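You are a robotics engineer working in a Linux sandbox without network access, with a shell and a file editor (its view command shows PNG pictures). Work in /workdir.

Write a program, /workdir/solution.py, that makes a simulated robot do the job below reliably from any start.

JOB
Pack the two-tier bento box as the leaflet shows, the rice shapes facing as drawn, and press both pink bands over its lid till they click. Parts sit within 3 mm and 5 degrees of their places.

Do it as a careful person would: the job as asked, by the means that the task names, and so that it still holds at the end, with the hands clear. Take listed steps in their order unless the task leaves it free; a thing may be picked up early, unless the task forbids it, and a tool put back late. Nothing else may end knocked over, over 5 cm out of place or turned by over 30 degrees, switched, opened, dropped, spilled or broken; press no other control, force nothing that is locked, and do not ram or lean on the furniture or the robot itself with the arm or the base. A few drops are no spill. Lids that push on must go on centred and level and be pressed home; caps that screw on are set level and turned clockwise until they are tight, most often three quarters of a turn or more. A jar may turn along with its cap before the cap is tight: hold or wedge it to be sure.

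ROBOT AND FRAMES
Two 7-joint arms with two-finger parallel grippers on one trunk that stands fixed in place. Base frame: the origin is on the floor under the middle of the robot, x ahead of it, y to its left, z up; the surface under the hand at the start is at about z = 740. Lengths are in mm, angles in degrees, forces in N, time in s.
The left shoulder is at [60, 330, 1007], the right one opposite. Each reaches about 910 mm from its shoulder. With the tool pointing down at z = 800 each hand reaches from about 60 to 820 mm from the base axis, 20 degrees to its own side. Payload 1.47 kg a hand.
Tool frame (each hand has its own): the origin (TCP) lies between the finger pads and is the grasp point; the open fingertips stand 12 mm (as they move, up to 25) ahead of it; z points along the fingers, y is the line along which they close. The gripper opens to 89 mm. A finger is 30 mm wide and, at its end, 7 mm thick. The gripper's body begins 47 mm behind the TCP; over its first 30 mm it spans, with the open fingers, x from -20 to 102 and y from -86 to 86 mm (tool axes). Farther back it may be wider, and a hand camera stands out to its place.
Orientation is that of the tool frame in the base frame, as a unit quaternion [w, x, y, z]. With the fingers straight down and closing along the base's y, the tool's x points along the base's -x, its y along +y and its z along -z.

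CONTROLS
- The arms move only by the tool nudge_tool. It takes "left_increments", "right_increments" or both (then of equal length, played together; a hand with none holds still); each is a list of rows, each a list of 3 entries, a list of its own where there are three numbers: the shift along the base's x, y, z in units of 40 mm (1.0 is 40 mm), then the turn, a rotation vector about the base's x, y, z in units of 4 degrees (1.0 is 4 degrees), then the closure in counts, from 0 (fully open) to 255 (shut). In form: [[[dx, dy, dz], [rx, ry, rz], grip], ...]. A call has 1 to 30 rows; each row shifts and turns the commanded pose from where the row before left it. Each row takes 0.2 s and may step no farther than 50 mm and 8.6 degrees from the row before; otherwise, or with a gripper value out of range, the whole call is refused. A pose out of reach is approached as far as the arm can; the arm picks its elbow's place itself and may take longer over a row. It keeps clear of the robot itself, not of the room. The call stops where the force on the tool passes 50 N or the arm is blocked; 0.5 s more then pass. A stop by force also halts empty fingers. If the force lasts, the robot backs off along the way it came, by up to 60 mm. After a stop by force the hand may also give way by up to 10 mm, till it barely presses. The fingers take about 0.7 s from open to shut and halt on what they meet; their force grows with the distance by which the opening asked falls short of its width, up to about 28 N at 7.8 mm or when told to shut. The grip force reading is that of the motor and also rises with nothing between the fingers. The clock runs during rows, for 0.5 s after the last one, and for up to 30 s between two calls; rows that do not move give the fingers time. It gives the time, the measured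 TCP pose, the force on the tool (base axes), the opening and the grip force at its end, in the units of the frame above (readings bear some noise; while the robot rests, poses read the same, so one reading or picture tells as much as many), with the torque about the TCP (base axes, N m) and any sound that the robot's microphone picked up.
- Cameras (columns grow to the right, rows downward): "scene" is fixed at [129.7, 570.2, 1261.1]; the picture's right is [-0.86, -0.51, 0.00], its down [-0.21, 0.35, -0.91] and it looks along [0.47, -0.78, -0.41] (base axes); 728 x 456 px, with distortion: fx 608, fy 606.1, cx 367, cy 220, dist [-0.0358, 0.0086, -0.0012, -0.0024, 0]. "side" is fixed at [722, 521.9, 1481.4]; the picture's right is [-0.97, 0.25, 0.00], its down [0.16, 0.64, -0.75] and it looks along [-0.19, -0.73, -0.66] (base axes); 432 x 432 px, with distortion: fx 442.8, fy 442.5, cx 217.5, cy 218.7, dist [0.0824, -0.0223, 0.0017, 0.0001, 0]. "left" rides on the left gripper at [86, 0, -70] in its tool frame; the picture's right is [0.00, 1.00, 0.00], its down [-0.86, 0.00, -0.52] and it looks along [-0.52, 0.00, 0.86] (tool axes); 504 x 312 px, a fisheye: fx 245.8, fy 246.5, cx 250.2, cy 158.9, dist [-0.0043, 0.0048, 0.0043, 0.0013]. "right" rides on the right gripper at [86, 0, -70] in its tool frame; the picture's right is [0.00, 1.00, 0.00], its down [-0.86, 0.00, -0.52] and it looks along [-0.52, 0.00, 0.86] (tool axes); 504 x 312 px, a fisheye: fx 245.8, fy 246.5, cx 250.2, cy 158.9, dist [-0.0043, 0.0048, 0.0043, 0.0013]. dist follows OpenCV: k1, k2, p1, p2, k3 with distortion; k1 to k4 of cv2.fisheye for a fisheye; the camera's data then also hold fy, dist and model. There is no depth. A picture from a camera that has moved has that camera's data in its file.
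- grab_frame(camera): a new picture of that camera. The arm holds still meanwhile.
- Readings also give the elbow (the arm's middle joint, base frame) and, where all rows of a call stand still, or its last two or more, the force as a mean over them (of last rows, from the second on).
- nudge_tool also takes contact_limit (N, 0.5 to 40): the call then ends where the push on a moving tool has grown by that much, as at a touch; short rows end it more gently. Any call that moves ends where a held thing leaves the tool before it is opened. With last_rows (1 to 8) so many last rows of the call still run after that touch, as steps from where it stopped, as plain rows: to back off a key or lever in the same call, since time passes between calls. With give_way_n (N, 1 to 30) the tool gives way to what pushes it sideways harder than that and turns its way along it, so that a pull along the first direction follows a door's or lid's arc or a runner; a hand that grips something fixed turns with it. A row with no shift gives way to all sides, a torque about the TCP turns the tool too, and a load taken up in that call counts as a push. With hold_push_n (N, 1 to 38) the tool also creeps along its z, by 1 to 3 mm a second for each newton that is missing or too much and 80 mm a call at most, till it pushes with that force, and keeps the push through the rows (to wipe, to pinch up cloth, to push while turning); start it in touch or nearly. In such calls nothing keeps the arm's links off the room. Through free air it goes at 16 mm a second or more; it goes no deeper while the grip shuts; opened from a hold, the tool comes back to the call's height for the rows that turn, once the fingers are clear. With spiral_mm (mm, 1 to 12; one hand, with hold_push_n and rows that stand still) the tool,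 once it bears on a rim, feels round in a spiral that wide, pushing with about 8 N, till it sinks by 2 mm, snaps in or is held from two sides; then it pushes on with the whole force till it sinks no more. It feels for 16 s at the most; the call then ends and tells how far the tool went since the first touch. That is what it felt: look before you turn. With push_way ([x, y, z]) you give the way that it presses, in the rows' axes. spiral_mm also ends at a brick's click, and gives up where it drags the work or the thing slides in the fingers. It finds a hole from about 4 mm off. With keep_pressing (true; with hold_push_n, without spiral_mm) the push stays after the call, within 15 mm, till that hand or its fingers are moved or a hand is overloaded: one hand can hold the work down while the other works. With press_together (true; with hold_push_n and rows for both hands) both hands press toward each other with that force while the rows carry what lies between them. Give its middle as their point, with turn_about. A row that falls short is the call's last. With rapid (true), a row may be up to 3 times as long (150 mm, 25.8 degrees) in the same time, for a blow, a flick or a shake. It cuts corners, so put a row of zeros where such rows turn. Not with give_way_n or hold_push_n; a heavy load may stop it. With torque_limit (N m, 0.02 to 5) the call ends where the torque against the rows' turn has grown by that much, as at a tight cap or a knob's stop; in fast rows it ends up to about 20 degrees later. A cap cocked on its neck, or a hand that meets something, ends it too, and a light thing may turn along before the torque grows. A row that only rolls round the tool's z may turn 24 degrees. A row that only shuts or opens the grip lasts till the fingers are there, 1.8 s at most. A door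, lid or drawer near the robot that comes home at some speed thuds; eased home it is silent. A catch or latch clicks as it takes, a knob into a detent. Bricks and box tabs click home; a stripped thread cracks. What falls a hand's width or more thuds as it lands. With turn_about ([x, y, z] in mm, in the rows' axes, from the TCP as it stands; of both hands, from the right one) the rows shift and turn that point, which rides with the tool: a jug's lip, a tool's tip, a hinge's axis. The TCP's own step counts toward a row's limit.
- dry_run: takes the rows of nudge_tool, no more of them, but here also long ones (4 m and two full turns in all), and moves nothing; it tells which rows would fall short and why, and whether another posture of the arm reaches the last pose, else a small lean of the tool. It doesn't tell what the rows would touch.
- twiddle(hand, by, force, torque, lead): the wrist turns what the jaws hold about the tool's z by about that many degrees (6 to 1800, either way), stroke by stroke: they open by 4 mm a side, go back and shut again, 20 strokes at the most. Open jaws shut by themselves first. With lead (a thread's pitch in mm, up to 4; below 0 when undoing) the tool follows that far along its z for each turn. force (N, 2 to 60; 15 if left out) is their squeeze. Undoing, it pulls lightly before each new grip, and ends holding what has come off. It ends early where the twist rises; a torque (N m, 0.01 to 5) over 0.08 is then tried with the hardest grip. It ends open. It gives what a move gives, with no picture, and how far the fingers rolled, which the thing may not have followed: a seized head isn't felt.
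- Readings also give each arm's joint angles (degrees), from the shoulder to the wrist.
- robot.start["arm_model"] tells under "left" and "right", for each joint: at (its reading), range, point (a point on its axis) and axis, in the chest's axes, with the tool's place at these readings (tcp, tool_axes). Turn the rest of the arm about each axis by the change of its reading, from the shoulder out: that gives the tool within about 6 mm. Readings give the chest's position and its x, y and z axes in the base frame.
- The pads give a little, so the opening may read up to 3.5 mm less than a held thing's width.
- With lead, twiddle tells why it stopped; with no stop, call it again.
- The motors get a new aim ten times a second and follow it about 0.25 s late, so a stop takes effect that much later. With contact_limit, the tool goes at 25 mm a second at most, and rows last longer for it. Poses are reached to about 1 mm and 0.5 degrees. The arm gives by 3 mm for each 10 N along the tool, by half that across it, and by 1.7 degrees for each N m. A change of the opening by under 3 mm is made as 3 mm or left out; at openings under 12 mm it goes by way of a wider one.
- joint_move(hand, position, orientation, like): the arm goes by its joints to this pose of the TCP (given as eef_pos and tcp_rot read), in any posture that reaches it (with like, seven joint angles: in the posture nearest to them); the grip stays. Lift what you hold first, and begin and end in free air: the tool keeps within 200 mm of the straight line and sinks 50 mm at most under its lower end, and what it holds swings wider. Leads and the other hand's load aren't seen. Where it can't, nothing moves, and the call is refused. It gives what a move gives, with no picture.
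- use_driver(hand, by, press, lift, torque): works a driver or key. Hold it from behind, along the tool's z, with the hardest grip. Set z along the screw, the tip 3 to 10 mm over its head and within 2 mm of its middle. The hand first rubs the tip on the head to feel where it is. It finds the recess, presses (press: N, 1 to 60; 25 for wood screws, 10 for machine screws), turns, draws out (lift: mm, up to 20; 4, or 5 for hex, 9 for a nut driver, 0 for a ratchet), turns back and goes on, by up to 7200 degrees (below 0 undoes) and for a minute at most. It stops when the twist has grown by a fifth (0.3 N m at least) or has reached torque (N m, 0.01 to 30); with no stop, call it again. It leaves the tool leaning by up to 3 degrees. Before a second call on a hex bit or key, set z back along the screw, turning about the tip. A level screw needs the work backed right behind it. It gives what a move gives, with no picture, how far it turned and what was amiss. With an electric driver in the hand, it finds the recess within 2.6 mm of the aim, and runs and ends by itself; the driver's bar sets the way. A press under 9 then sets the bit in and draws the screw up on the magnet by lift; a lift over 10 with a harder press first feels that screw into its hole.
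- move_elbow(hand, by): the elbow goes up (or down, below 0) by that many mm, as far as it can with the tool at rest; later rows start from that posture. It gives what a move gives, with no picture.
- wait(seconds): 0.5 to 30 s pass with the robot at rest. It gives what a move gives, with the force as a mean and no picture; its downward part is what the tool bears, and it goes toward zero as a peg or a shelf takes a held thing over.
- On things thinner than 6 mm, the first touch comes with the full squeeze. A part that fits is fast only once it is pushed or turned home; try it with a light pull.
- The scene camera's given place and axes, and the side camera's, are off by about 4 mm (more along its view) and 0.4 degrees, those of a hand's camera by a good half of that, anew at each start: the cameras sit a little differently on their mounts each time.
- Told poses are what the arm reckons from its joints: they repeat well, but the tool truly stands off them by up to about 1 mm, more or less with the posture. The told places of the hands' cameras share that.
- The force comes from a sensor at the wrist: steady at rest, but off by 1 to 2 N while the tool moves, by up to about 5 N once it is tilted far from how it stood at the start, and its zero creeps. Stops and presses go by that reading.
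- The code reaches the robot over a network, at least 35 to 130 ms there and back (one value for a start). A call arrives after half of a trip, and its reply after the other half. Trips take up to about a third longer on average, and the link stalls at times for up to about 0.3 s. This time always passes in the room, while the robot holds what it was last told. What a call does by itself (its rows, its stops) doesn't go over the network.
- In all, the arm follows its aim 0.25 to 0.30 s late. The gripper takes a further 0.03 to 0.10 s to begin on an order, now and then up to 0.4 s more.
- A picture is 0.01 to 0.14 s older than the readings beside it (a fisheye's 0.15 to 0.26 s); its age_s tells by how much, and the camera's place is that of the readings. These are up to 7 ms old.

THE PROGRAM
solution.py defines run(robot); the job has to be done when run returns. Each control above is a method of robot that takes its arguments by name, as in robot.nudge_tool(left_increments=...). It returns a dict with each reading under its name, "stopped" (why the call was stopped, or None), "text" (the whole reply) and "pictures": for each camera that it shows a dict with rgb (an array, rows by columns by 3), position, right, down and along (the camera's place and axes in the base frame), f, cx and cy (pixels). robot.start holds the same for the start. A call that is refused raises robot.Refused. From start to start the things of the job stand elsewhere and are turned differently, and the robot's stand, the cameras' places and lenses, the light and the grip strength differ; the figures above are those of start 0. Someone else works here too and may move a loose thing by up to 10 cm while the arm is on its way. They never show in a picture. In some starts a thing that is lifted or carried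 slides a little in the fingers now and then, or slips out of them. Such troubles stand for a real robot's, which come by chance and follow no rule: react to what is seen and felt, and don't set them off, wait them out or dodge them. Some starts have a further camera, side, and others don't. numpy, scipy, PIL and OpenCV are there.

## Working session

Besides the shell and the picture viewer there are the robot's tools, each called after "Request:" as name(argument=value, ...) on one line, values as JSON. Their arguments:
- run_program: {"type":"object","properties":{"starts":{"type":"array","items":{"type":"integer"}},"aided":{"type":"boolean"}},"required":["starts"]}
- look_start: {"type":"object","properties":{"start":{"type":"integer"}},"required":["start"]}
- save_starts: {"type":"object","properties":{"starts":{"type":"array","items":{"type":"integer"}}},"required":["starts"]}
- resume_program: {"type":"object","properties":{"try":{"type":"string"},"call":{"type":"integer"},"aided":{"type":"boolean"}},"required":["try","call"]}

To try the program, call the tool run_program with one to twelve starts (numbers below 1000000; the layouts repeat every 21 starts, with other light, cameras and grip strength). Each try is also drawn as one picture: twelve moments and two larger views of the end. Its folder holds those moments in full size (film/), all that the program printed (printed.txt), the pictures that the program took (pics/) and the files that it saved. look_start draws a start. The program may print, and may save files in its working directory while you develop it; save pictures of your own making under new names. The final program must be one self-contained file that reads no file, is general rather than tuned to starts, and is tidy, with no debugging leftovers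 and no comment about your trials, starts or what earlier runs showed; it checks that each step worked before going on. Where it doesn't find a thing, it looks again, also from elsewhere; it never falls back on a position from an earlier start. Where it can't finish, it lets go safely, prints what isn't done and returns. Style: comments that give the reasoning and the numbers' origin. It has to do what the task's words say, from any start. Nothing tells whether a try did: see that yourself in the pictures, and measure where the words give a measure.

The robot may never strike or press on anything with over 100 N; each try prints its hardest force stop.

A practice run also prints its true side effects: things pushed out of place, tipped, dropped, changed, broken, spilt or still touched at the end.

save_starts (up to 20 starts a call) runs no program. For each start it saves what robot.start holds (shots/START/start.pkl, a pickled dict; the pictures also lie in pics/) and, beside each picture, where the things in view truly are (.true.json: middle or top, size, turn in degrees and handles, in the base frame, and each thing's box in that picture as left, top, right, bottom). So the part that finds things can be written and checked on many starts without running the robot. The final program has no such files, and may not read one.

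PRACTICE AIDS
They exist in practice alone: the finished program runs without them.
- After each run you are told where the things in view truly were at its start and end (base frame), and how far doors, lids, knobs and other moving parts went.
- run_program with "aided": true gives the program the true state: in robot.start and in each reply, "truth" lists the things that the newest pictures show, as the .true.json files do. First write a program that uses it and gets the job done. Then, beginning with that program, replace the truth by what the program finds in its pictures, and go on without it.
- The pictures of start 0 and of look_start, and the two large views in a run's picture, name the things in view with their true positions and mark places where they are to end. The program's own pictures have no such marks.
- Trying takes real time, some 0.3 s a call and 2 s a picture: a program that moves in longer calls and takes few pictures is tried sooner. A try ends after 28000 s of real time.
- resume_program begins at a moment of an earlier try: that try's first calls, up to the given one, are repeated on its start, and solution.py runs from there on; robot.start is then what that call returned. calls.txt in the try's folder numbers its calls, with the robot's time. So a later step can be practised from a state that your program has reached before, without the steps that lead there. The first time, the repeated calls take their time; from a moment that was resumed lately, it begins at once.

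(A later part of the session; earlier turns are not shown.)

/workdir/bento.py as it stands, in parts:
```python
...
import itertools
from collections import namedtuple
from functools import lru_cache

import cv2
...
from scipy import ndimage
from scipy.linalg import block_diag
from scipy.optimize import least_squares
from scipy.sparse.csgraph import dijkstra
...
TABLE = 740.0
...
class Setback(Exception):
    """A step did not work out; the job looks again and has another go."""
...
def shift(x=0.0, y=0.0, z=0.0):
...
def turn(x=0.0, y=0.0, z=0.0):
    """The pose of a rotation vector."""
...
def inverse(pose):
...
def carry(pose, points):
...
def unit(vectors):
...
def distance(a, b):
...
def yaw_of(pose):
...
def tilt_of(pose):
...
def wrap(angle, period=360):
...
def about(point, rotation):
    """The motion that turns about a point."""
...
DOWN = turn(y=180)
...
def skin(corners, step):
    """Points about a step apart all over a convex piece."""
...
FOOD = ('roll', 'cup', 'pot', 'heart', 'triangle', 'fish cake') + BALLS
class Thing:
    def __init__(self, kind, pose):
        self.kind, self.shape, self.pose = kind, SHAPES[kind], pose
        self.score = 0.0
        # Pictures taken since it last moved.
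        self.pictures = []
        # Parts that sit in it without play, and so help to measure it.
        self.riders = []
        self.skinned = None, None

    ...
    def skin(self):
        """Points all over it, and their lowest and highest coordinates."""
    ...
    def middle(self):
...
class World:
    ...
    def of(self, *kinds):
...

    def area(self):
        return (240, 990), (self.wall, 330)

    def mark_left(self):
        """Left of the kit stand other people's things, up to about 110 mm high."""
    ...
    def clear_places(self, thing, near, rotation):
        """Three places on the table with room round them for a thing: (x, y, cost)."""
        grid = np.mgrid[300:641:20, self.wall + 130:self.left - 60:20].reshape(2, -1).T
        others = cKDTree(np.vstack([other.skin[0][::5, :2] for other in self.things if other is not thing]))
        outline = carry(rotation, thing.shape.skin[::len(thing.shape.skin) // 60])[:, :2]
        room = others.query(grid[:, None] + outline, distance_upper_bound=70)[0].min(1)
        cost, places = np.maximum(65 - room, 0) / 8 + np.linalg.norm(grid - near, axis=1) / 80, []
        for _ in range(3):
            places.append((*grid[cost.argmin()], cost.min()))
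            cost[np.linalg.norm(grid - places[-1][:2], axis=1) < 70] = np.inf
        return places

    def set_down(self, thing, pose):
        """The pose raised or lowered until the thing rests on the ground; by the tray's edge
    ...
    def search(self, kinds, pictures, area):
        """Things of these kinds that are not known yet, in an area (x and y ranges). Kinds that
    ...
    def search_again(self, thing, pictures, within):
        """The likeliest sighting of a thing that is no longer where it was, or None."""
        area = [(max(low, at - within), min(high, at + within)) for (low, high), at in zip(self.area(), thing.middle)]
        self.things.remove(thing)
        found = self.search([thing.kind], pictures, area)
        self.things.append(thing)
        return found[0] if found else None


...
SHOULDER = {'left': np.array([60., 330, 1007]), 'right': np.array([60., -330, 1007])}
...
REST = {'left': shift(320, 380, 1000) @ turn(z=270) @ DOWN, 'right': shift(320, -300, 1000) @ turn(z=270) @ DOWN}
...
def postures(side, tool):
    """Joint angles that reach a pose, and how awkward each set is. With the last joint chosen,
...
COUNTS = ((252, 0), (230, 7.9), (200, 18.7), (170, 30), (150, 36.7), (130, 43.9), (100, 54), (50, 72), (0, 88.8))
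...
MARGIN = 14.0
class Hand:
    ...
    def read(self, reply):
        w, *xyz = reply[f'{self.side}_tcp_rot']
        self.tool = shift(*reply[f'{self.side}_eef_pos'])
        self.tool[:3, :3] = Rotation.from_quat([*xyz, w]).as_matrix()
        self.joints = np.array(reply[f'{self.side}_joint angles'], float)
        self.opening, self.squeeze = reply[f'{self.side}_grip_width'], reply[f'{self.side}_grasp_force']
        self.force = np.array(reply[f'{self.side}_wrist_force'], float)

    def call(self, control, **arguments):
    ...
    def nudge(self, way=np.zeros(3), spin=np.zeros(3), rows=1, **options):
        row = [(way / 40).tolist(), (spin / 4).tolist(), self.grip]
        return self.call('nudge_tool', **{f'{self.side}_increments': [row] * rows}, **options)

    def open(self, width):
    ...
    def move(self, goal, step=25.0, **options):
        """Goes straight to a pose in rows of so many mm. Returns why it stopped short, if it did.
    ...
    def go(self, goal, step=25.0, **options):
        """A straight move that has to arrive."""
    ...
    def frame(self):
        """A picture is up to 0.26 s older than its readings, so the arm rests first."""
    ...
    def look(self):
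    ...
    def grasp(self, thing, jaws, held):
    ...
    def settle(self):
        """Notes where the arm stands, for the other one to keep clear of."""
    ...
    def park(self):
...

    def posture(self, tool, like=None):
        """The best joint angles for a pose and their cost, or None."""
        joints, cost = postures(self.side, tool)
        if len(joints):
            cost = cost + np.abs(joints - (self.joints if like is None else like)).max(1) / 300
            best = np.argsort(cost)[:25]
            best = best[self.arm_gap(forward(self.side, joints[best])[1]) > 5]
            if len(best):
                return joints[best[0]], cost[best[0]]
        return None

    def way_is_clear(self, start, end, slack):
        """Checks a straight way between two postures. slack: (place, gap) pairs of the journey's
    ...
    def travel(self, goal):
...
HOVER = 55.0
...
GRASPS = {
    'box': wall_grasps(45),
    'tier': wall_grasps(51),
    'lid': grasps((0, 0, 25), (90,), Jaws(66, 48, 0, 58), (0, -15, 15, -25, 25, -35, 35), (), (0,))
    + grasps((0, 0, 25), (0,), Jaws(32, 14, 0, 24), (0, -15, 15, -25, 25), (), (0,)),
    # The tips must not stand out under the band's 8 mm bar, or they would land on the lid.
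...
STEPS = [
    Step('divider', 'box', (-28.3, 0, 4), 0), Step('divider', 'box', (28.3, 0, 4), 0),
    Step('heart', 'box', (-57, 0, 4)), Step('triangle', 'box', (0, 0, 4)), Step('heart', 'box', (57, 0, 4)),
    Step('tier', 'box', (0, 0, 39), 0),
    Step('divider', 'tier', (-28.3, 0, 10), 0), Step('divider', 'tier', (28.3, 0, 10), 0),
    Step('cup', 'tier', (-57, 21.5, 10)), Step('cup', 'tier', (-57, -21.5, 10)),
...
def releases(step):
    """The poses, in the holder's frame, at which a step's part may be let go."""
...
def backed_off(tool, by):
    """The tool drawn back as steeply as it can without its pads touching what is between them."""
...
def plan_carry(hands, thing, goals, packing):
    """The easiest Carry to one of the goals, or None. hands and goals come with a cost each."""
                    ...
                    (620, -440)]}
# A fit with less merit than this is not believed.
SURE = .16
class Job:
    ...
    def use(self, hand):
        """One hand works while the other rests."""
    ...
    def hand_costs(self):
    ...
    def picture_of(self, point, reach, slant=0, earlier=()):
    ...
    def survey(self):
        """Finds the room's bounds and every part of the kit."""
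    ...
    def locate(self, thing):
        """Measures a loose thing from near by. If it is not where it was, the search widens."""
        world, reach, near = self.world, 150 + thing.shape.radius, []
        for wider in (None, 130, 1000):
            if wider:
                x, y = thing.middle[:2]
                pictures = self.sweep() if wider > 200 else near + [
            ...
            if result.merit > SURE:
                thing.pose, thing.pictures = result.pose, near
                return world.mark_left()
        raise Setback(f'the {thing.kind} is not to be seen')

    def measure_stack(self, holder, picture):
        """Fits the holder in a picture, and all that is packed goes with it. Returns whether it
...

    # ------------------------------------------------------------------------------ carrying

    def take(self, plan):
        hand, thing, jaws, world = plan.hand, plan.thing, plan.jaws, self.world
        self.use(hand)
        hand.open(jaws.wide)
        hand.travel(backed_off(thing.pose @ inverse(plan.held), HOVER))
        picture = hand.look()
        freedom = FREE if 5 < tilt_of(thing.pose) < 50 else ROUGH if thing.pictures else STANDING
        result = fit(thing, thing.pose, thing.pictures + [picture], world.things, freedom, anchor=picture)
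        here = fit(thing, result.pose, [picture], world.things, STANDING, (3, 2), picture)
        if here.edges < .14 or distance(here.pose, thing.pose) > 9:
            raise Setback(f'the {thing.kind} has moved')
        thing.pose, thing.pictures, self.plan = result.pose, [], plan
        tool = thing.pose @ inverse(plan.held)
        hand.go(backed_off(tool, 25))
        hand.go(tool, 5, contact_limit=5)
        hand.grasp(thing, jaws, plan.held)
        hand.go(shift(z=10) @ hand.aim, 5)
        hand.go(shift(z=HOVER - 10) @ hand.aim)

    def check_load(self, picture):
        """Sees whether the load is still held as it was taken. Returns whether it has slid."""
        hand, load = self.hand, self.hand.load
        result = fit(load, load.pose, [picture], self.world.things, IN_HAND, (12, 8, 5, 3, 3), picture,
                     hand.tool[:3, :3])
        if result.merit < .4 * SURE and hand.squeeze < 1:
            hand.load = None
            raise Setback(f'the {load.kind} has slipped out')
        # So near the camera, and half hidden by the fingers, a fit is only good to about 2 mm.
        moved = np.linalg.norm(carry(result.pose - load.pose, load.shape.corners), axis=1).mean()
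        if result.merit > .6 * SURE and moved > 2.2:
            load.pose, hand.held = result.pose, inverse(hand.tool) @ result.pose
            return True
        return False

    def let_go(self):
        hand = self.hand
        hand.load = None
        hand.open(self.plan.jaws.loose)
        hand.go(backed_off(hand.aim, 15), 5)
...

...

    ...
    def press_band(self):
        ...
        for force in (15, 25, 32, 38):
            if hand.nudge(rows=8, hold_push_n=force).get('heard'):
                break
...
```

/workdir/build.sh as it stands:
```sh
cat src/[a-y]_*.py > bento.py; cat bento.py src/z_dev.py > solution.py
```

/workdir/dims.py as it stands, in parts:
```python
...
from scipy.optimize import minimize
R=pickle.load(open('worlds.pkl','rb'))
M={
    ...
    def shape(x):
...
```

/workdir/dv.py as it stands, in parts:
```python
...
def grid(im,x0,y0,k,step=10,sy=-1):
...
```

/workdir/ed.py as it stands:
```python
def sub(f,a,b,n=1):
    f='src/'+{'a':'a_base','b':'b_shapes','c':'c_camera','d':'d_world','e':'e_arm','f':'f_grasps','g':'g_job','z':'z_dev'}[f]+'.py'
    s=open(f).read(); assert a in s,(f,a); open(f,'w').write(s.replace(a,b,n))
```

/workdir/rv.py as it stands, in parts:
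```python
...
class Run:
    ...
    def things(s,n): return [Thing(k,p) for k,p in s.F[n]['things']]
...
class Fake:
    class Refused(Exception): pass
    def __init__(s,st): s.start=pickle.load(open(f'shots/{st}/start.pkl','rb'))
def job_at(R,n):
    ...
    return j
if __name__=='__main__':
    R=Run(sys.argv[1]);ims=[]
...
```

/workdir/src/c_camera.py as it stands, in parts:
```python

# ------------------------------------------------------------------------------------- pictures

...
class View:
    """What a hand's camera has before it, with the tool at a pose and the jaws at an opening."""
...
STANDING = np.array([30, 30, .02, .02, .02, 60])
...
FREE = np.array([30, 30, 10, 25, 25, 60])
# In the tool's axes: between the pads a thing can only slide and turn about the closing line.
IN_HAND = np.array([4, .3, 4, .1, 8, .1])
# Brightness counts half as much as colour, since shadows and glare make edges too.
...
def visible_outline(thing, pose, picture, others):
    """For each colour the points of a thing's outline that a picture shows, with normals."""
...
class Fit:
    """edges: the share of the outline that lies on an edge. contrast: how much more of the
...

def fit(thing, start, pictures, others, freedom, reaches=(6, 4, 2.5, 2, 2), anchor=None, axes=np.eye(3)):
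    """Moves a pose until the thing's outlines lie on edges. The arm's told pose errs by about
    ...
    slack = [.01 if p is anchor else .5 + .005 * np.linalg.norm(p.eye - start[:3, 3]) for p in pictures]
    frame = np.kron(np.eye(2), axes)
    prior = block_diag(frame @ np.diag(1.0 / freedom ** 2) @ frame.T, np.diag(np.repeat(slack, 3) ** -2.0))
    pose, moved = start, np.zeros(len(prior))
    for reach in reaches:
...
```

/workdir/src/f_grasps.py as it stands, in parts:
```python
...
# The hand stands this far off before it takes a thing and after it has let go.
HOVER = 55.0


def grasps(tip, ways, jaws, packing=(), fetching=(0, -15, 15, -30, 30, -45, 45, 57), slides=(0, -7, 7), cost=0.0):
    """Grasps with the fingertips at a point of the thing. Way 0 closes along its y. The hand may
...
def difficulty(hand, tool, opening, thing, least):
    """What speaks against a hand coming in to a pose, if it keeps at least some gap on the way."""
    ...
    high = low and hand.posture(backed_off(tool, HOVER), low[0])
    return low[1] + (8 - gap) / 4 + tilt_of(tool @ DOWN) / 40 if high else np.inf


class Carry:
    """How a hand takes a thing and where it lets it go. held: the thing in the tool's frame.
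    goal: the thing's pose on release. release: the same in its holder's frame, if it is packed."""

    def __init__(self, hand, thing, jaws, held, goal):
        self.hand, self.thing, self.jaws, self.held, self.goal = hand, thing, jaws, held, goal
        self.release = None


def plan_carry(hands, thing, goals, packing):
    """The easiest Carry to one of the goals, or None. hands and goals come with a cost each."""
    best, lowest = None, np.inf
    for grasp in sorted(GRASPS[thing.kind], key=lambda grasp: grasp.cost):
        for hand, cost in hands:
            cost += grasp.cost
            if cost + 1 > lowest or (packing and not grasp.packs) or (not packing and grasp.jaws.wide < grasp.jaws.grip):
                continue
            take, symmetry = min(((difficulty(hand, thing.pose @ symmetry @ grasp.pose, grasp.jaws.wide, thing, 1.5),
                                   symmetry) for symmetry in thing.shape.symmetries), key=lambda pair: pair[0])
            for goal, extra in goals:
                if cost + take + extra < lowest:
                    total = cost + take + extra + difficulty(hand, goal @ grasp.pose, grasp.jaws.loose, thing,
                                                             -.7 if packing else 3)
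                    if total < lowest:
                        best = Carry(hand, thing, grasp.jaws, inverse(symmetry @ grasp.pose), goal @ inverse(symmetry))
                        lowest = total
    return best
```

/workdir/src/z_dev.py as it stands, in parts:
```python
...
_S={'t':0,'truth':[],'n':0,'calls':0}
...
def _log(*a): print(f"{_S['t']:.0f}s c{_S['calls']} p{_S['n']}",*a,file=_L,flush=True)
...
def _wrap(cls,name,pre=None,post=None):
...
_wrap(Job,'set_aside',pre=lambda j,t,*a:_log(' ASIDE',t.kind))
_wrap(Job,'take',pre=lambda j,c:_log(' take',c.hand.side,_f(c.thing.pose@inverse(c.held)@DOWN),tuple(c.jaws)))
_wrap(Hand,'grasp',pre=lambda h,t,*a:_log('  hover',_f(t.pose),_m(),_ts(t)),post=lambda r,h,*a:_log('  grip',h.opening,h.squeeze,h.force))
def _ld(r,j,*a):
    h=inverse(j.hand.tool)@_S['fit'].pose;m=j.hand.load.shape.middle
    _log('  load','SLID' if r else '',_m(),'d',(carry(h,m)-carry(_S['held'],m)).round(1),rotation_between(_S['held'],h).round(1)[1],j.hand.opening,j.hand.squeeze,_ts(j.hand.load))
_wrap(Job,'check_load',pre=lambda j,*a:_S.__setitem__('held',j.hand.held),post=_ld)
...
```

View /workdir/v/a.png

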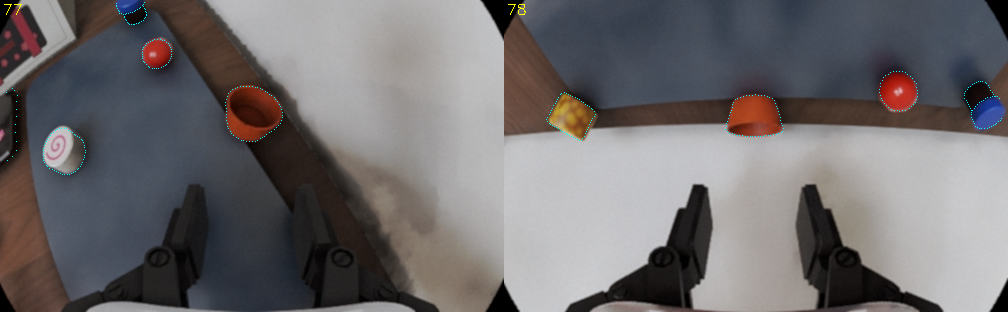

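```bash
cd /workdir && python - <<'E'
from ed import sub
sub('a','from collections import namedtuple\n','from collections import namedtuple\nfrom contextlib import contextmanager\n')
sub('d','''    def area(self):''','''    @contextmanager
    def without(self, things):
        everything, self.things = self.things, [thing for thing in self.things if thing not in things]
        try:
            yield
        finally:
            self.things = everything

    def area(self):''')
sub('d','''        self.things.remove(thing)
        found = self.search([thing.kind], pictures, area)
        self.things.append(thing)
        return found[0] if found else None''','''        with self.without([thing]):
            return next(iter(self.search([thing.kind], pictures, area)), None)''')
sub('d','''        grid = np.mgrid[300:641:20, self.wall + 130:self.left - 60:20].reshape(2, -1).T''','''        grid = np.mgrid[300:741:20, self.wall + 130:self.left - 60:20].reshape(2, -1).T''')
sub('d','''        room = others.query(grid[:, None] + outline, distance_upper_bound=70)[0].min(1)
        cost, places = np.maximum(65 - room, 0) / 8 + np.linalg.norm(grid - near, axis=1) / 80, []''',
'''        room = others.query(grid[:, None] + outline, distance_upper_bound=100)[0].min(1)
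        # Fingers need 65 mm round a part; a band is so tall that it would meet the knuckles too.
        wanted = 95 if thing.kind == 'band' else 65
        cost, places = np.maximum(wanted - room, 0) / 8 + np.linalg.norm(grid - near, axis=1) / 80, []''')
sub('c','''# In the tool's axes: between the pads a thing can only slide and turn about the closing line.
IN_HAND = np.array([4, .3, 4, .1, 8, .1])''','''# Between the pads a thing slides as its weight pulls it.
IN_HAND = np.array([.3, .3, 8, .1, .1, .1])
NEARLY_STANDING = np.array([30, 30, .7, .02, .02, 60])''')
sub('c',", anchor=None, axes=np.eye(3)):",", anchor=None):")
sub('c','''    frame = np.kron(np.eye(2), axes)
    prior = block_diag(frame @ np.diag(1.0 / freedom ** 2) @ frame.T, np.diag(np.repeat(slack, 3) ** -2.0))
''','''    prior = np.diag(np.r_[freedom, np.repeat(slack, 3)] ** -2.0)
''')
sub('a','from scipy.linalg import block_diag\n','')
sub('b','''        self.pictures = []
''','''        self.pictures = []
        # Whether it was found in the same place twice running.
        self.steady = False
''')
s=open('src/g_job.py').read()
i=s.index("    # ------------------------------------------------------------------------------ carrying")
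s=s[:i]+'''    # ------------------------------------------------------------------------------ carrying

    def loose(self):
        return [thing for thing in self.world.of(*GRASPS) if thing not in self.stack]

    def take(self, plan):
        hand, thing, jaws, world = plan.hand, plan.thing, plan.jaws, self.world
        self.use(hand)
        hand.open(jaws.wide)
        hand.travel(backed_off(thing.pose @ inverse(plan.held), HOVER))
        picture = hand.look()
        freedom = FREE if 5 < tilt_of(thing.pose) < 50 else NEARLY_STANDING
        result = fit(thing, thing.pose, thing.pictures + [picture], world.things, freedom, anchor=picture)
        here = fit(thing, result.pose, [picture], world.things, STANDING, (3, 2), picture)
        if (here.edges < .14 or distance(here.pose, thing.pose) > 9) and not thing.steady:
            raise Setback(f'the {thing.kind} has moved')
        thing.pose, thing.pictures, self.plan = result.pose, [], plan
        tool = thing.pose @ inverse(plan.held)
        hand.go(backed_off(tool, 25))
        hand.go(tool, 5, contact_limit=5)
        hand.grasp(thing, jaws, plan.held)
        hand.go(shift(z=10) @ hand.aim, 5)
        hand.go(shift(z=HOVER - 10) @ hand.aim)

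    def lose_load(self):
        thing, self.hand.load = self.hand.load, None
        thing.pose = self.world.set_down(thing, thing.pose)[0]

    def check_load(self, picture):
        """Sees whether the load is still held as it was taken."""
        hand, load = self.hand, self.hand.load
        result = fit(load, load.pose, [picture], self.world.things, IN_HAND, (14, 9, 5, 3, 3), picture)
        if result.merit < .4 * SURE and hand.squeeze < 1:
            self.lose_load()
            raise Setback(f'the {load.kind} has slipped out')
        # So near the camera, and half hidden by the fingers, a fit is only good to about 2 mm.
        if result.merit > .6 * SURE and load.pose[2, 3] - result.pose[2, 3] > 2.5:
            load.pose = shift(z=result.pose[2, 3] - load.pose[2, 3]) @ load.pose
            hand.held = inverse(hand.tool) @ load.pose

    def let_go(self):
        hand = self.hand
        hand.load = None
        hand.open(self.plan.jaws.loose)
        hand.go(backed_off(hand.aim, 15), 5)
        hand.go(backed_off(hand.aim, HOVER - 15))

    def stands(self, thing, near, yaws):
        """Poses for letting a thing go on clear parts of the table, with their costs. Food rights
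        itself from a tilt of 15 degrees, which spares the hand that much of a steep lean."""
        stands = []
        for tilt in (0, -15, 15) if thing.kind in FOOD else (0,):
            lift = 1 - carry(turn(y=tilt), thing.shape.corners)[:, 2].min()
            stands += [(shift(x, y, TABLE + lift) @ turn(z=yaw) @ turn(y=tilt), cost + abs(tilt) / 7)
                       for x, y, cost in self.world.clear_places(thing, near, turn(z=yaws[0])) for yaw in yaws]
        return stands

    def put_down(self, goal):
        hand, thing = self.hand, self.hand.load
        hand.travel(shift(z=30) @ goal @ inverse(hand.held))
        self.check_load(hand.look())
        hand.move(goal @ inverse(hand.held), 4, contact_limit=4)
        self.let_go()
        thing.pose = shift(*thing.pose[:2, 3], TABLE) @ turn(z=yaw_of(thing.pose))

    def set_aside(self, thing, near, yaws=range(0, 360, 45)):
        """Stands a thing on a clear place. Returns whether there was a way to do so."""
        plan = plan_carry(self.hand_costs(), thing, self.stands(thing, near, yaws), False)
        if plan:
            self.take(plan)
            self.put_down(plan.goal)
        return bool(plan)

    def make_room(self, thing, goals, packing):
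        """Sets aside the neighbour that is most in the way of taking a thing."""
        near = [other for other in self.loose() if other is not thing and other.kind != 'divider'
                and distance(other.pose, thing.pose) < other.shape.radius + 150]
        with self.world.without(near):
            plan = near and plan_carry(self.hand_costs(), thing, goals, packing)
        if not plan:
            return False
        tool = thing.pose @ inverse(plan.held)
        fixed = [other for other in self.world.things if other not in near]

        def gap(other):
            with self.world.without(fixed + [third for third in near if third is not other]):
                return min(plan.hand.gap(backed_off(tool, by), plan.jaws.wide) for by in (0, 30))

        other = min(near, key=gap)
        self.locate(other)
        return self.set_aside(other, other.middle[:2] + 120 * unit(other.middle - thing.middle)[:2])

    def recover(self):
        """Brings the hand back into free air after a setback, with its load if it still has it."""
        hand = self.hand
        hand.call('wait', seconds=.5)
        hand.aim = hand.tool
        if hand.load and hand.opening < self.plan.jaws.width - 4.5:
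            self.lose_load()
        if not hand.load and hand.opening < self.plan.jaws.loose and self.plan.jaws.wide > self.plan.jaws.grip:
            hand.open(self.plan.jaws.loose)
        for _ in range(6):
            if hand.gap(hand.tool) >= MARGIN or hand.move(backed_off(hand.aim, 20), 7):
                break
        if hand.load:
            self.check_load(hand.look())

    def persist(self, action, *arguments):
        """Has several goes at something."""
        for attempt in range(5):
            try:
                if attempt:
                    self.recover()
                return action(*arguments)
            except Setback as setback:
                reason = setback
        raise reason

    # ------------------------------------------------------------------------------- packing

    def bring_box(self):
        """Where the box stands at first, only one arm may reach it, and tall parts are near."""
        box, = self.world.of('box')
        if self.hand.load:
            self.put_down(self.plan.goal)
        while distance(box.pose, shift(*WORKPLACE, TABLE)) > 30:
            self.locate(box)
            if self.set_aside(box, WORKPLACE, (-90, 90)):
                break
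            if not self.make_room(box, self.stands(box, WORKPLACE, (-90, 90)), False):
                raise Setback('no hand can take the box')
        # The leaflet's front is the side that faces the robot.
        box.pose = box.pose @ turn(z=180 * (yaw_of(box.pose) > 0))
        self.stack = [box]
        self.measure_stack(box, self.picture_of(box.middle, 220))

    def fetch(self, step, holder):
        """Gets a part into a hand in such a way that it can be packed. Where its place allows no
        such grip, food is first stood elsewhere; for other parts room is made."""
        thing = min((thing for thing in self.loose() if thing.kind == step.kind),
                    key=lambda thing: distance(thing.pose, holder.pose))
        goals, aside = [(holder.pose @ pose, 0) for pose in releases(step)], holder.middle[:2] + (60, -200)
        for _ in range(4):
            self.locate(thing)
            upright = tilt_of(thing.pose) < 5
            if upright and (plan := plan_carry(self.hand_costs(), thing, goals, True)):
                plan.release = inverse(holder.pose) @ plan.goal
                return self.take(plan)
            if upright and thing.kind not in FOOD and self.make_room(thing, goals, True):
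                continue
            if not (self.set_aside(thing, aside)
                    or self.make_room(thing, self.stands(thing, aside, range(0, 360, 45)), False)):
                break
        raise Setback(f'no hand can take the {step.kind}')

    def vantage(self, holder, over):
        """The pose near to one over the holder from which the holder is measured best."""
        hand, best = self.hand, (np.inf, over)
        load = Thing(hand.load.kind, hand.load.pose)
        for x, y, z in itertools.product((0, -35, -70, 35), (0, -50, 50), (0, 30)):
            tool = shift(*(turn(z=yaw_of(over @ DOWN)) @ DOWN)[:3, :3] @ (x, y, -z)) @ over
            load.pose = tool @ hand.held
            view = View(hand.lens, tool, hand.opening, hand.mount)
            cost = uncertainty(holder, view, self.stack + [load]) + np.linalg.norm((x, y, z)) / 250
            if cost < best[0] and hand.gap(tool) >= MARGIN and hand.posture(tool):
                best = cost, tool
        return best[1]

    def insert(self, step, holder):
        hand, thing, release = self.hand, self.hand.load, self.plan.release
        rise = max(part.skin[2][2] for part in self.stack) + 18 - (holder.pose @ release)[2, 3]
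        for _ in range(3):
            hand.travel(self.vantage(holder, shift(z=rise) @ holder.pose @ release @ inverse(hand.held)))
            picture = hand.look()
            self.check_load(picture)
            if self.measure_stack(holder, picture):
                break
        tool = holder.pose @ release @ inverse(hand.held)
        hand.go(shift(z=rise) @ tool)
        hand.go(shift(z=rise - 12) @ tool, 6)
        # Hard parts are pressed lightly onto their seats. Food may touch down a little early.
        hand.move(shift(z=-3 * (step.kind not in FOOD)) @ tool, 4, contact_limit=4 if step.kind in FOOD else 5)
        if hand.tool[2, 3] > tool[2, 3] + (5 if step.kind in FOOD else 2.5):
            raise Setback(f'the {step.kind} does not go in')
        if step.kind == 'band':
            self.press_band()
        self.let_go()
        thing.pose = holder.pose @ shift(*step.place)
        self.stack.append(thing)
        self.done[step] = thing
        if step.kind == 'divider':
            holder.riders.append(thing)

    def press_band(self):
        hand = self.hand
        for force in (15, 25, 32, 38):
            if hand.nudge(rows=8, hold_push_n=force).get('heard'):
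                break
        hand.aim = hand.tool

    def error_of(self, step, holder, thing):
        """How far a part is from its place in mm, and by how much it is turned or tilted."""
        picture = self.picture_of(thing.middle, 130 + thing.shape.radius)
        self.measure_stack(holder, picture)
        result = fit(thing, thing.pose, [picture], self.world.things, STANDING, (8, 5, 3, 2, 2), picture)
        if thing.kind in FOOD:
            thing.pose = result.pose
        off = inverse(holder.pose @ shift(*step.place)) @ result.pose
        return np.linalg.norm(off[:2, 3]), abs(wrap(yaw_of(off), thing.shape.repeat or 1e-6))

    def pack(self, step):
        holder, = self.world.of(step.holder)
        if step not in self.done:
            if self.hand.load and self.plan.release is None:
                self.put_down(self.plan.goal)
            if not self.hand.load:
                self.fetch(step, holder)
            self.insert(step, holder)
        if step.kind in FOOD or step.kind == 'divider':
            self.error_of(step, holder, self.done[step])
        else:
            top = self.world.of('lid' if step.kind == 'band' else step.kind)[0]
            self.measure_stack(top, self.picture_of(top.middle, 230))


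def run(robot):
    job = Job(robot)
    job.survey()
    job.persist(job.bring_box)
    for step in STEPS:
        job.persist(job.pack, step)
    job.hand.park()
'''
s=s.replace('''# A fit with less merit''','''# Both arms reach here from all sides, and the kit stands farther out.
WORKPLACE = (350, -40)
# A fit with less merit''')
s=s.replace('''                thing.pose, thing.pictures = result.pose, near
''','''                thing.steady = bool(thing.pictures) and distance(thing.pose, result.pose) < 3
                thing.pose, thing.pictures = result.pose, near
''')
open('src/g_job.py','w').write(s)
open('src/c_camera.py','a').write('''

def uncertainty(thing, view, others):
    """By how many mm a fit of a standing thing may err in a view. Points are good to 1.5 px each,
    but the thing's height and all its edges may also be off together, by 0.7 mm."""
    known = np.diag(np.array([4, 4, .7, 4, .7]) ** -2.0)
    for _, points, normals in visible_outline(thing, thing.pose, view, others):
        lever = np.cross(points - thing.middle, normals)[:, 2] / 70
        scale = view.lens['f'] / np.linalg.norm(points - view.eye, axis=1) / 1.5
        rows = np.c_[normals, lever, np.ones(len(points))] * scale[:, None]
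        known = known + rows.T @ rows
    return np.sqrt(np.diag(inverse(known))[[0, 1, 3]].sum())
''')
sub('z',"""    _log('  load','SLID' if r else '',""","""    _log('  load','SLID' if j.hand.held is not _S['held'] else '',""")
sub('z',"""_wrap(Job,'take',""","""_wrap(Job,'make_room',pre=lambda j,t,*a:_log(' ROOM',t.kind))
_wrap(Job,'take',""")
E
sh build.sh
cat > sim.py <<'E'
# kinematic test of the planner on all layouts, perception replaced by the survey's poses
import sys,pickle,time,numpy as np,traceback
import bento
from bento import *
np.set_printoptions(precision=0,suppress=True,linewidth=200)
WORLDS=pickle.load(open('worlds.pkl','rb'))
class Kin:
    class Refused(Exception): pass
    def __init__(s,st):
        s.start=pickle.load(open(f'shots/{st}/start.pkl','rb'));s.r={k:v for k,v in s.start.items() if k!='pictures'};s.t=0;s.notes=[]
    def pose(s,h):
        w,*x=s.r[h+'_tcp_rot'];p=shift(*s.r[h+'_eef_pos']);p[:3,:3]=Rotation.from_quat([*x,w]).as_matrix();return p
    def put(s,h,p,like):
        J,_=postures(h,p)
        if len(J):
            d=np.abs(J-like).max(1);s.r[h+'_joint angles']=J[d.argmin()]
            if d.min()>25: s.notes.append(f'jump{d.min():.0f}')
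        else: s.notes.append('unreach')
        x,y,z,w=Rotation.from_matrix(p[:3,:3]).as_quat();s.r[h+'_tcp_rot']=[w,x,y,z];s.r[h+'_eef_pos']=p[:3,3]
    def nudge_tool(s,**k):
        for h in('left','right'):
            if h+'_increments' in k:
                p=s.pose(h)
                for d,r,g in k[h+'_increments']: p=shift(*np.array(d)*40)@about(p[:3,3],turn(*np.array(r)*4))@p;s.t+=.2
                s.put(h,p,np.array(s.r[h+'_joint angles']));c,w=zip(*COUNTS[::-1]);s.r[h+'_grip_width']=float(np.interp(g,c,w))
        s.t+=.6;return dict(s.r,stopped=None,heard='snap' if 'hold_push_n' in k else None)
    def joint_move(s,hand,position,orientation,like):
        s.t+=1+np.abs(np.array(like)-s.r[hand+'_joint angles']).max()/50
        s.r[hand+'_eef_pos'],s.r[hand+'_tcp_rot'],s.r[hand+'_joint angles']=position,orientation,like;return dict(s.r,stopped=None)
    def wait(s,seconds): s.t+=seconds;return dict(s.r,stopped=None)
bento.fit=lambda t,start,*a,**k:Fit(start,1,1,99)
World.explain=lambda s,t,*a:Fit(t.pose,1,1,99)
World.refine=lambda s,t,*a,**k:Fit(t.pose,1,1,99)
Hand.look=lambda h:View(h.lens,h.tool,h.opening,h.mount)
_g=Hand.grasp
def g(h,t,jaws,held): h.open(jaws.grip);h.opening=h.robot.r[h.side+'_grip_width']=jaws.width;h.load,h.held=t,held;h.squeeze=h.robot.r[h.side+'_grasp_force']=5
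Hand.grasp=g
OUT=[]
def wrapm(c,n,f):
    o=getattr(c,n)
    def w(*a,**k): f(*a,**k);return o(*a,**k)
    setattr(c,n,w)
wrapm(Job,'take',lambda j,p:OUT.append((p.thing.kind[:4] if p.release is not None else '*'+p.thing.kind[:4].upper())+p.hand.side[0].upper()*(p.release is None)+(f'{tilt_of(p.thing.pose@inverse(p.held)@DOWN):.0f}/{tilt_of(p.goal@inverse(p.held)@DOWN):.0f}' if p.release is None else '')))
wrapm(Job,'make_room',lambda j,t,*a:OUT.append('ROOM'))
_o=Setback.__init__
def _sb(s,*a): _o(s,*a);OUT.append(f'[{a[0]}:{[f.name for f in traceback.extract_stack()][-5:-1]}]')
Setback.__init__=_sb
def make(st):
    R=Kin(st);j=Job(R);W=j.world;T,W.wall=WORLDS[st];W.things=[Thing(k,p) for k,p in T];W.floor=TABLE
    D=W.of('divider')
    for d in D: d.pose[2,3]=748
    if not W.of('rack'): W.things.append(Thing('rack',shift(*np.mean([d.pose[:2,3] for d in D],0),TABLE)@turn(z=yaw_of(D[0].pose))))
    W.mark_left()
    for h in j.hands: R.joint_move(h.side,REST[h.side][:3,3],[1,0,0,0],postures(h.side,REST[h.side])[0][0]);R.put(h.side,REST[h.side],h.posture(REST[h.side])[0] if h.posture(REST[h.side]) else 0);h.read(R.r);h.aim=h.tool;h.settle()
    R.notes=[]
    return R,j
def one(st):
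    OUT.clear();R,j=make(st);t0=time.time()
    try:
        j.persist(j.bring_box)
        for s in STEPS: j.persist(j.pack,s)
        j.hand.park()
    except Setback as e: OUT.append('FAIL')
    o=[x for x in OUT if x[0] in'*[RF'];o=[x for i,x in enumerate(o) if i==0 or x!=o[i-1]]
    print(st,f'{R.t:.0f}s real{time.time()-t0:.0f} box',j.world.of('box')[0].pose[:2,3],' '.join(o),R.notes,flush=True)
if __name__=='__main__':
    from multiprocessing import Pool
    with Pool(2) as p: p.map(one,[int(a) for a in sys.argv[1:]] or range(21),1)
E
OMP_NUM_THREADS=1 timeout 550 python sim.py 0 12 2>&1 | cut -c1-900
```

```text
12 587s real11 box [340. -33.] *BOXR0/0 *CUPR25/30 *ROLLR23/30 [the right arm has no free way:['set_aside', 'w', 'take', 'travel']] *ROLLR23/30 [the right arm has no free way:['set_aside', 'w', 'take', 'travel']] *ROLLR23/30 [the right arm has no free way:['set_aside', 'w', 'take', 'travel']] *ROLLR23/30 [the right arm has no free way:['set_aside', 'w', 'take', 'travel']] *ROLLR23/30 [the right arm has no free way:['set_aside', 'w', 'take', 'travel']] FAIL ['jump49', 'jump77', 'jump32', 'jump84', 'jump31']
0 537s real13 box [340. -33.] *BOXR0/0 *HEARR15/15 [the right arm has no free way:['set_aside', 'w', 'take', 'travel']] *HEARR15/15 ROOM *BANDR0/0 ROOM *BANDR0/0 ROOM [no hand can take the meatball:['one', 'persist', 'pack', 'fetch']] ROOM [no hand can take the meatball:['one', 'persist', 'pack', 'fetch']] ROOM [no hand can take the meatball:['one', 'persist', 'pack', 'fetch']] ROOM [no hand can take the meatball:['one', 'persist', 'pack', 'fetch']] ROOM [no hand can take the meatball:['one', 'persist', 'pack', 'fetch']] FAIL ['jump49', 'jump39', 'jump84']
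```

```bash
cd /workdir && python - <<'E'
s=open('sim.py').read()
s=s.replace("s.notes.append(f'jump{d.min():.0f}')","s.notes.append(f'jump{d.min():.0f}:{[f.name for f in traceback.extract_stack() if f.name not in (\"w\",\"go\",\"move\")][-5:-4]}{like}{J[d.argmin()]}')")
open('sim.py','w').write(s)
E
cat > t.py <<'E'
from sim import *
o=Hand.route
def r(h,goal):
    p=o(h,goal)
    if not p and not getattr(r,'n',0):
        r.n=1;last=h.posture(goal);print('from',h.tool[:3,3],h.joints,'to',goal[:3,3],last,'gaps',h.gap(h.tool),h.gap(goal))
        for tool,like in ((h.tool,h.joints),(goal,last[0])):
            level = turn(z=yaw_of(tool @ DOWN)) @ DOWN
            for via in [shift(z=60) @ tool, shift(-30, 30, 150) @ tool, shift(*tool[:2, 3] * .85, 1000) @ level,shift(420, SHOULDER[h.side][1] * .6, 1030) @ level]:
                f=h.posture(via,like);print(via[:3,3],f and f[0],f and h.way_is_clear(like,f[0],[(tool[:2,3],h.gap(tool))]))
    return p
Hand.route=r
one(0);r.n=0;one(12)
E
OMP_NUM_THREADS=1 python t.py | cut -c1-700 | sed 's/\[the right arm.*FAIL//; s/ROOM \[no.*FAIL//'
```

```text
from [ 466. -508.  795.] [  1.  51. -25.  80.   1.  99. 156.] to [ 377. -502.  828.] (array([-44.,  13.,  32., 130., 145., -37.,  90.]), np.float64(0.914550476966381)) gaps 0.20017484548918674 14.0
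[ 466. -508.  855.] [  0.  45. -24.  79.  -2. 105. 156.] True
[ 436. -478.  945.] [-12.  30.  -3.  86. -11. 113. 165.] False
[ 396. -432. 1000.] [-20. -24.   3. 135.   1.  69. 162.] False
[ 420. -198. 1030.] [  23.  -18.   -3.  125.   -1.   73. -159.] True
[ 377. -502.  888.] [-55.   7.  41. 125. 154. -45.  78.] False
[ 347. -472.  978.] [ -19.  -38.    0.  151.  -14.   59. -117.] False
[ 321. -427. 1000.] [ -22.  -40.    1.  146.    1.   74. -126.] False
[ 420. -198. 1030.] [ 17. -18.   2. 125.   1.  73. -86.] False
0 537s real13 box [340. -33.] *BOXR0/0 *HEARR15/15  ["jump49:['insert'][ 19.  -1.  31. 131.   1.  50.  50.][-29.   1.  80. 132.  -1.  48.  51.]", "jump39:['take'][ 40.  -5. -20. 157. -58.  51. 144.][  1.   1.  18. 156. -
from [ 515. -423.  846.] [ -1.  19.   1. 114. -29.  66. -44.] to [ 480. -437.  832.] (array([  0.,  17.,  -0., 122., 145., -30., 129.]), np.float64(0.7619420395324936)) gaps 14.0 7.905975639101769
[ 515. -423.  906.] [  4.  14.  -3. 111. -26.  73. -48.] False
[ 485. -393.  996.] [ 11.   4.  -6. 109. -24.  86. -50.] False
[ 438. -359. 1000.] [ -5. -19.   0. 130.   0.  68. -64.] False
[ 420. -198. 1030.] [ 18. -18.   2. 125.   1.  73. -40.] True
[ 480. -437.  892.] [-21.  11.  22. 118. 146. -39. 124.] False
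[ 450. -407.  982.] [-15.  -0.  17. 115. 158. -51. 114.] False
[ 408. -372. 1000.] [ -8. -24.   1. 135.   1.  69. -87.] False
[ 420. -198. 1030.] [ 18. -18.   2. 125.   1.  73. -60.] False
12 587s real11 box [340. -33.] *BOXR0/0 *CUPR25/30 *ROLLR23/30  ["jump49:['insert'][ 19.  -1.  31. 131.   1.  50.  50.][-29.   1.  80. 132.  -1.  48.  51.]", "jump77:['insert'][  46.   -9.  -10.  150.   69.   33. -112.][ 123.   -5.  -86.  149.   78.   27. -124.]", "jump32:['let_go'][-21.   4.  23. 151.
```

```bash
cd /workdir && python - <<'E'
from ed import sub
sub('e','''    def posture(self, tool, like=None):
        """The best joint angles for a pose and their cost, or None."""
        joints, cost = postures(self.side, tool)
        if len(joints):
            cost = cost + np.abs(joints - (self.joints if like is None else like)).max(1) / 300
''','''    def posture(self, tool, like=None):
        """The best joint angles for a pose and their cost, or None. If angles to be like are
        given, that counts for more than ease."""
        joints, cost = postures(self.side, tool)
        if len(joints):
            change = np.abs(joints - (self.joints if like is None else like)).max(1)
            cost = cost + change / (300 if like is None else 60)
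''')
sub('e','''            level = turn(z=yaw_of(tool @ DOWN)) @ DOWN
            vias = [shift(z=60) @ tool, shift(-30, 30, 150) @ tool, shift(*tool[:2, 3] * .85, 1000) @ level,
                    shift(420, SHOULDER[self.side][1] * .6, 1030) @ level]
''','''            # Ways out: up, off the wall, and to the open air in the middle, where the wrist can turn over.
            level, aloft = turn(z=yaw_of(tool @ DOWN)) @ DOWN, np.array([450, SHOULDER[self.side][1] * .4, 1020])
            vias = [shift(*way) @ tool for way in ((0, 0, 60), (-30, 30, 150), (0, 90, 70), aloft - tool[:3, 3])]
            vias += [shift(*tool[:2, 3] * .85, 1000) @ level, shift(*aloft) @ level]
''')
s=open('src/f_grasps.py').read()
i=s.index("class Carry:")
s=s[:i]+'''class Carry:
    """How a hand takes a thing and where it lets it go. held: the thing in the tool's frame.
    goal: the thing's pose on release. release: the same in its holder's frame, if it is packed."""

    def __init__(self, hand, thing, jaws, held, goal):
        self.hand, self.thing, self.jaws, self.held, self.goal = hand, thing, jaws, held, goal
        self.release = None


def plan_carry(hands, thing, goals, packing):
    """The easiest Carry to one of the goals, or None. hands and goals come with a cost each. A
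    grip that has failed on the thing before costs more."""
    best, lowest = None, np.inf
    usable = [grasp for grasp in GRASPS[thing.kind] if (grasp.packs if packing else grasp.jaws.wide > grasp.jaws.grip)]
    for grasp, (hand, cost) in itertools.product(sorted(usable, key=lambda grasp: grasp.cost), hands):
        cost += grasp.cost
        if cost + 1 > lowest:
            continue
        helds = [inverse(symmetry @ grasp.pose) for symmetry in thing.shape.symmetries]
        takes = [difficulty(hand, thing.pose @ inverse(held), grasp.jaws.wide, thing, 1.2)
                 + 2 * sum(tried.hand is hand and np.allclose(tried.held, held) for tried in thing.tried)
                 for held in helds]
        cost, held = cost + min(takes), helds[np.argmin(takes)]
        for goal, extra in goals:
            if cost + extra < lowest:
                tool = goal @ grasp.pose
                total = cost + extra + difficulty(hand, tool, grasp.jaws.loose, thing, -.7 if packing else 1.2)
                if total < lowest:
                    best, lowest = Carry(hand, thing, grasp.jaws, held, tool @ held), total
    return best
'''
open('src/f_grasps.py','w').write(s)
sub('f','''fetching=(0, -15, 15, -30, 30, -45, 45, 57), slides=(0, -7, 7), cost=0.0):''','''fetching=LEANS, slides=(0, -3, 3, -7, 7), cost=0.0):''')
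sub('f','''HOVER = 55.0
''','''HOVER = 55.0
LEANS = (0, -15, 15, -24, 24, -33, 33, -45, 45, 57)
''')
sub('f','''    return low[1] + (8 - gap)''','''    return low[1] + (8 - gap)''')
sub('b','''        # Whether it was found''','''        # The carries that were begun on it where it stands.
        self.tried = []
        # Whether it was found''')
sub('g','''        self.use(hand)
        hand.open(jaws.wide)
''','''        thing.tried.append(plan)
        self.use(hand)
        hand.open(jaws.wide)
''')
sub('g','''        hand.go(shift(z=HOVER - 10) @ hand.aim)
''','''        hand.go(shift(z=HOVER - 10) @ hand.aim)
        thing.tried = []
''')
s=open('sim.py').read()
s=s.replace("d=np.abs(J-like).max(1);","D=J-like;d=np.maximum(np.abs(D[:,[1,3,4,5,6]]).max(1),np.abs(D[:,0]+D[:,2]));")
s=s.replace("[f.name for f in traceback.extract_stack()][-5:-1]","[f.name for f in traceback.extract_stack() if f.name!='w'][-4:-2]")
open('sim.py','w').write(s)
E
sh build.sh; OMP_NUM_THREADS=1 timeout 570 python sim.py 2>&1 | cut -c1-420
```

```text
1 250s real6 box [320. -33.] *BOXR0/0 ROOM [no hand can take the heart:['persist', 'pack']] ROOM [no hand can take the heart:['persist', 'pack']] ROOM [no hand can take the heart:['persist', 'pack']] ROOM [no hand can take the heart:['persist', 'pack']] ROOM [no hand can take the heart:['persist', 'pack']] FAIL []
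0 693s real38 box [340. -33.] *BOXR0/0 *HEARR15/15 ROOM *BANDR0/0 ROOM *BANDR0/0 *MEATR24/24 ROOM [no hand can take the fish cake:['persist', 'pack']] ROOM [no hand can take the fish cake:['persist', 'pack']] ROOM [no hand can take the fish cake:['persist', 'pack']] ROOM [no hand can take the fish cake:['persist', 'pack']] ROOM [no hand can take the fish cake:['persist', 'pack']] FAIL []
2 827s real34 box [340. -33.] *BOXR0/0 *TRIAR24/24 *HEARR15/15 *MEATR24/24 *FISHR22/0 *POTR29/42 []
3 215s real5 box [340. -33.] *BOXR0/0 ROOM [no hand can take the heart:['persist', 'pack']] ROOM [no hand can take the heart:['persist', 'pack']] ROOM [no hand can take the heart:['persist', 'pack']] ROOM [no hand can take the heart:['persist', 'pack']] ROOM [no hand can take the heart:['persist', 'pack']] FAIL []
5 207s real8 box [320. -53.] *BOXR0/0 ROOM [no hand can take the heart:['persist', 'pack']] ROOM [no hand can take the heart:['persist', 'pack']] ROOM [no hand can take the heart:['persist', 'pack']] ROOM [no hand can take the heart:['persist', 'pack']] ROOM [no hand can take the heart:['persist', 'pack']] FAIL []
4 198s real18 box [340. -33.] *BOXR0/0 ROOM [no hand can take the triangle:['persist', 'pack']] ROOM [no hand can take the triangle:['persist', 'pack']] ROOM [no hand can take the triangle:['persist', 'pack']] ROOM [no hand can take the triangle:['persist', 'pack']] ROOM [no hand can take the triangle:['persist', 'pack']] FAIL []
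6 470s real28 box [340. -33.] *BOXR0/0 *HEARR0/0 ROOM [no hand can take the meatball:['persist', 'pack']] ROOM [no hand can take the meatball:['persist', 'pack']] ROOM [no hand can take the meatball:['persist', 'pack']] ROOM [no hand can take the meatball:['persist', 'pack']] ROOM [no hand can take the meatball:['persist', 'pack']] FAIL []
8 388s real7 box [300. -33.] *BOXR0/0 *HEARR15/15 ROOM [no hand can take the divider:['persist', 'pack']] ROOM [no hand can take the divider:['persist', 'pack']] ROOM [no hand can take the divider:['persist', 'pack']] ROOM [no hand can take the divider:['persist', 'pack']] ROOM [no hand can take the divider:['persist', 'pack']] FAIL []
7 672s real30 box [320. -33.] *BOXR0/0 ROOM *BANDR0/0 ROOM *BANDR0/0 *HEARR12/15 *HEARR25/37 *TOMAR24/24 ROOM [no hand can take the fish cake:['persist', 'pack']] ROOM [no hand can take the fish cake:['persist', 'pack']] ROOM [no hand can take the fish cake:['persist', 'pack']] ROOM [no hand can take the fish cake:['persist', 'pack']] ROOM [no hand can take the fish cake:['persist', 'pack']] FAIL []
9 194s real6 box [320.  29.] *BOXR0/0 ROOM [no hand can take the heart:['persist', 'pack']] ROOM [no hand can take the heart:['persist', 'pack']] ROOM [no hand can take the heart:['persist', 'pack']] ROOM [no hand can take the heart:['persist', 'pack']] ROOM [no hand can take the heart:['persist', 'pack']] FAIL []
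10 344s real5 box [340. -13.] *BOXR0/0 *TRIAR24/24 [the left arm has no free way:['use', 'park']] FAIL []
12 536s real9 box [340. -33.] *BOXR0/0 *CUPR25/30 *ROLLR25/33 [the right arm has no free way:['set_aside', 'put_down']] [the right arm has no free way:['pack', 'put_down']] FAIL []
11 464s real12 box [320. -41.] *BOXR0/0 ROOM [no hand can take the tomato:['persist', 'pack']] ROOM [no hand can take the tomato:['persist', 'pack']] ROOM [no hand can take the tomato:['persist', 'pack']] ROOM [no hand can take the tomato:['persist', 'pack']] ROOM [no hand can take the tomato:['persist', 'pack']] FAIL []
14 520s real20 box [340. -31.] *BOXR0/0 *HEARR12/15 *CUPR14/15 ROOM [no hand can take the meatball:['persist', 'pack']] ROOM [no hand can take the meatball:['persist', 'pack']] ROOM [no hand can take the meatball:['persist', 'pack']] ROOM [no hand can take the meatball:['persist', 'pack']] ROOM [no hand can take the meatball:['persist', 'pack']] FAIL []
15 289s real7 box [300. -61.] *BOXR0/0 *HEARR16/15 ROOM [no hand can take the heart:['persist', 'pack']] ROOM [no hand can take the heart:['persist', 'pack']] ROOM [no hand can take the heart:['persist', 'pack']] ROOM [no hand can take the heart:['persist', 'pack']] ROOM [no hand can take the heart:['persist', 'pack']] FAIL []
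16 778s real13 box [340. -11.] *BOXR0/0 *HEARR11/15 *HEARR15/15 *MEATR24/24 *POTR15/15 []
17 227s real11 box [340. -13.] *BOXR0/0 ROOM [no hand can take the heart:['persist', 'pack']] ROOM [no hand can take the heart:['persist', 'pack']] ROOM [no hand can take the heart:['persist', 'pack']] ROOM [no hand can take the heart:['persist', 'pack']] ROOM [no hand can take the heart:['persist', 'pack']] FAIL []
13 859s real60 box [340. -31.] *BOXR0/0 ROOM *ROLLR0/0 ROOM *POTR15/15 ROOM *LIDR25/25 *MEATR15/15 [no hand can take the meatball:['persist', 'pack']] *TOMAR33/33 []
19 79s real4 box [300. 109.] *BOXR0/0 ROOM [no hand can take the divider:['persist', 'pack']] ROOM [no hand can take the divider:['persist', 'pack']] ROOM [no hand can take the divider:['persist', 'pack']] ROOM [no hand can take the divider:['persist', 'pack']] ROOM [no hand can take the divider:['persist', 'pack']] FAIL []
18 183s real12 box [340. -31.] *BOXR0/0 ROOM [no hand can take the triangle:['persist', 'pack']] ROOM [no hand can take the triangle:['persist', 'pack']] ROOM [no hand can take the triangle:['persist', 'pack']] ROOM [no hand can take the triangle:['persist', 'pack']] ROOM [no hand can take the triangle:['persist', 'pack']] FAIL []
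20 268s real8 box [340. -31.] *BOXR0/0 *HEARR0/0 [the right arm has no free way:['pack', 'insert']] ROOM [no hand can take the heart:['persist', 'pack']] ROOM [no hand can take the heart:['persist', 'pack']] ROOM [no hand can take the heart:['persist', 'pack']] ROOM [no hand can take the heart:['persist', 'pack']] ROOM [no hand can take the heart:['persist', 'pack']] FAIL []
```

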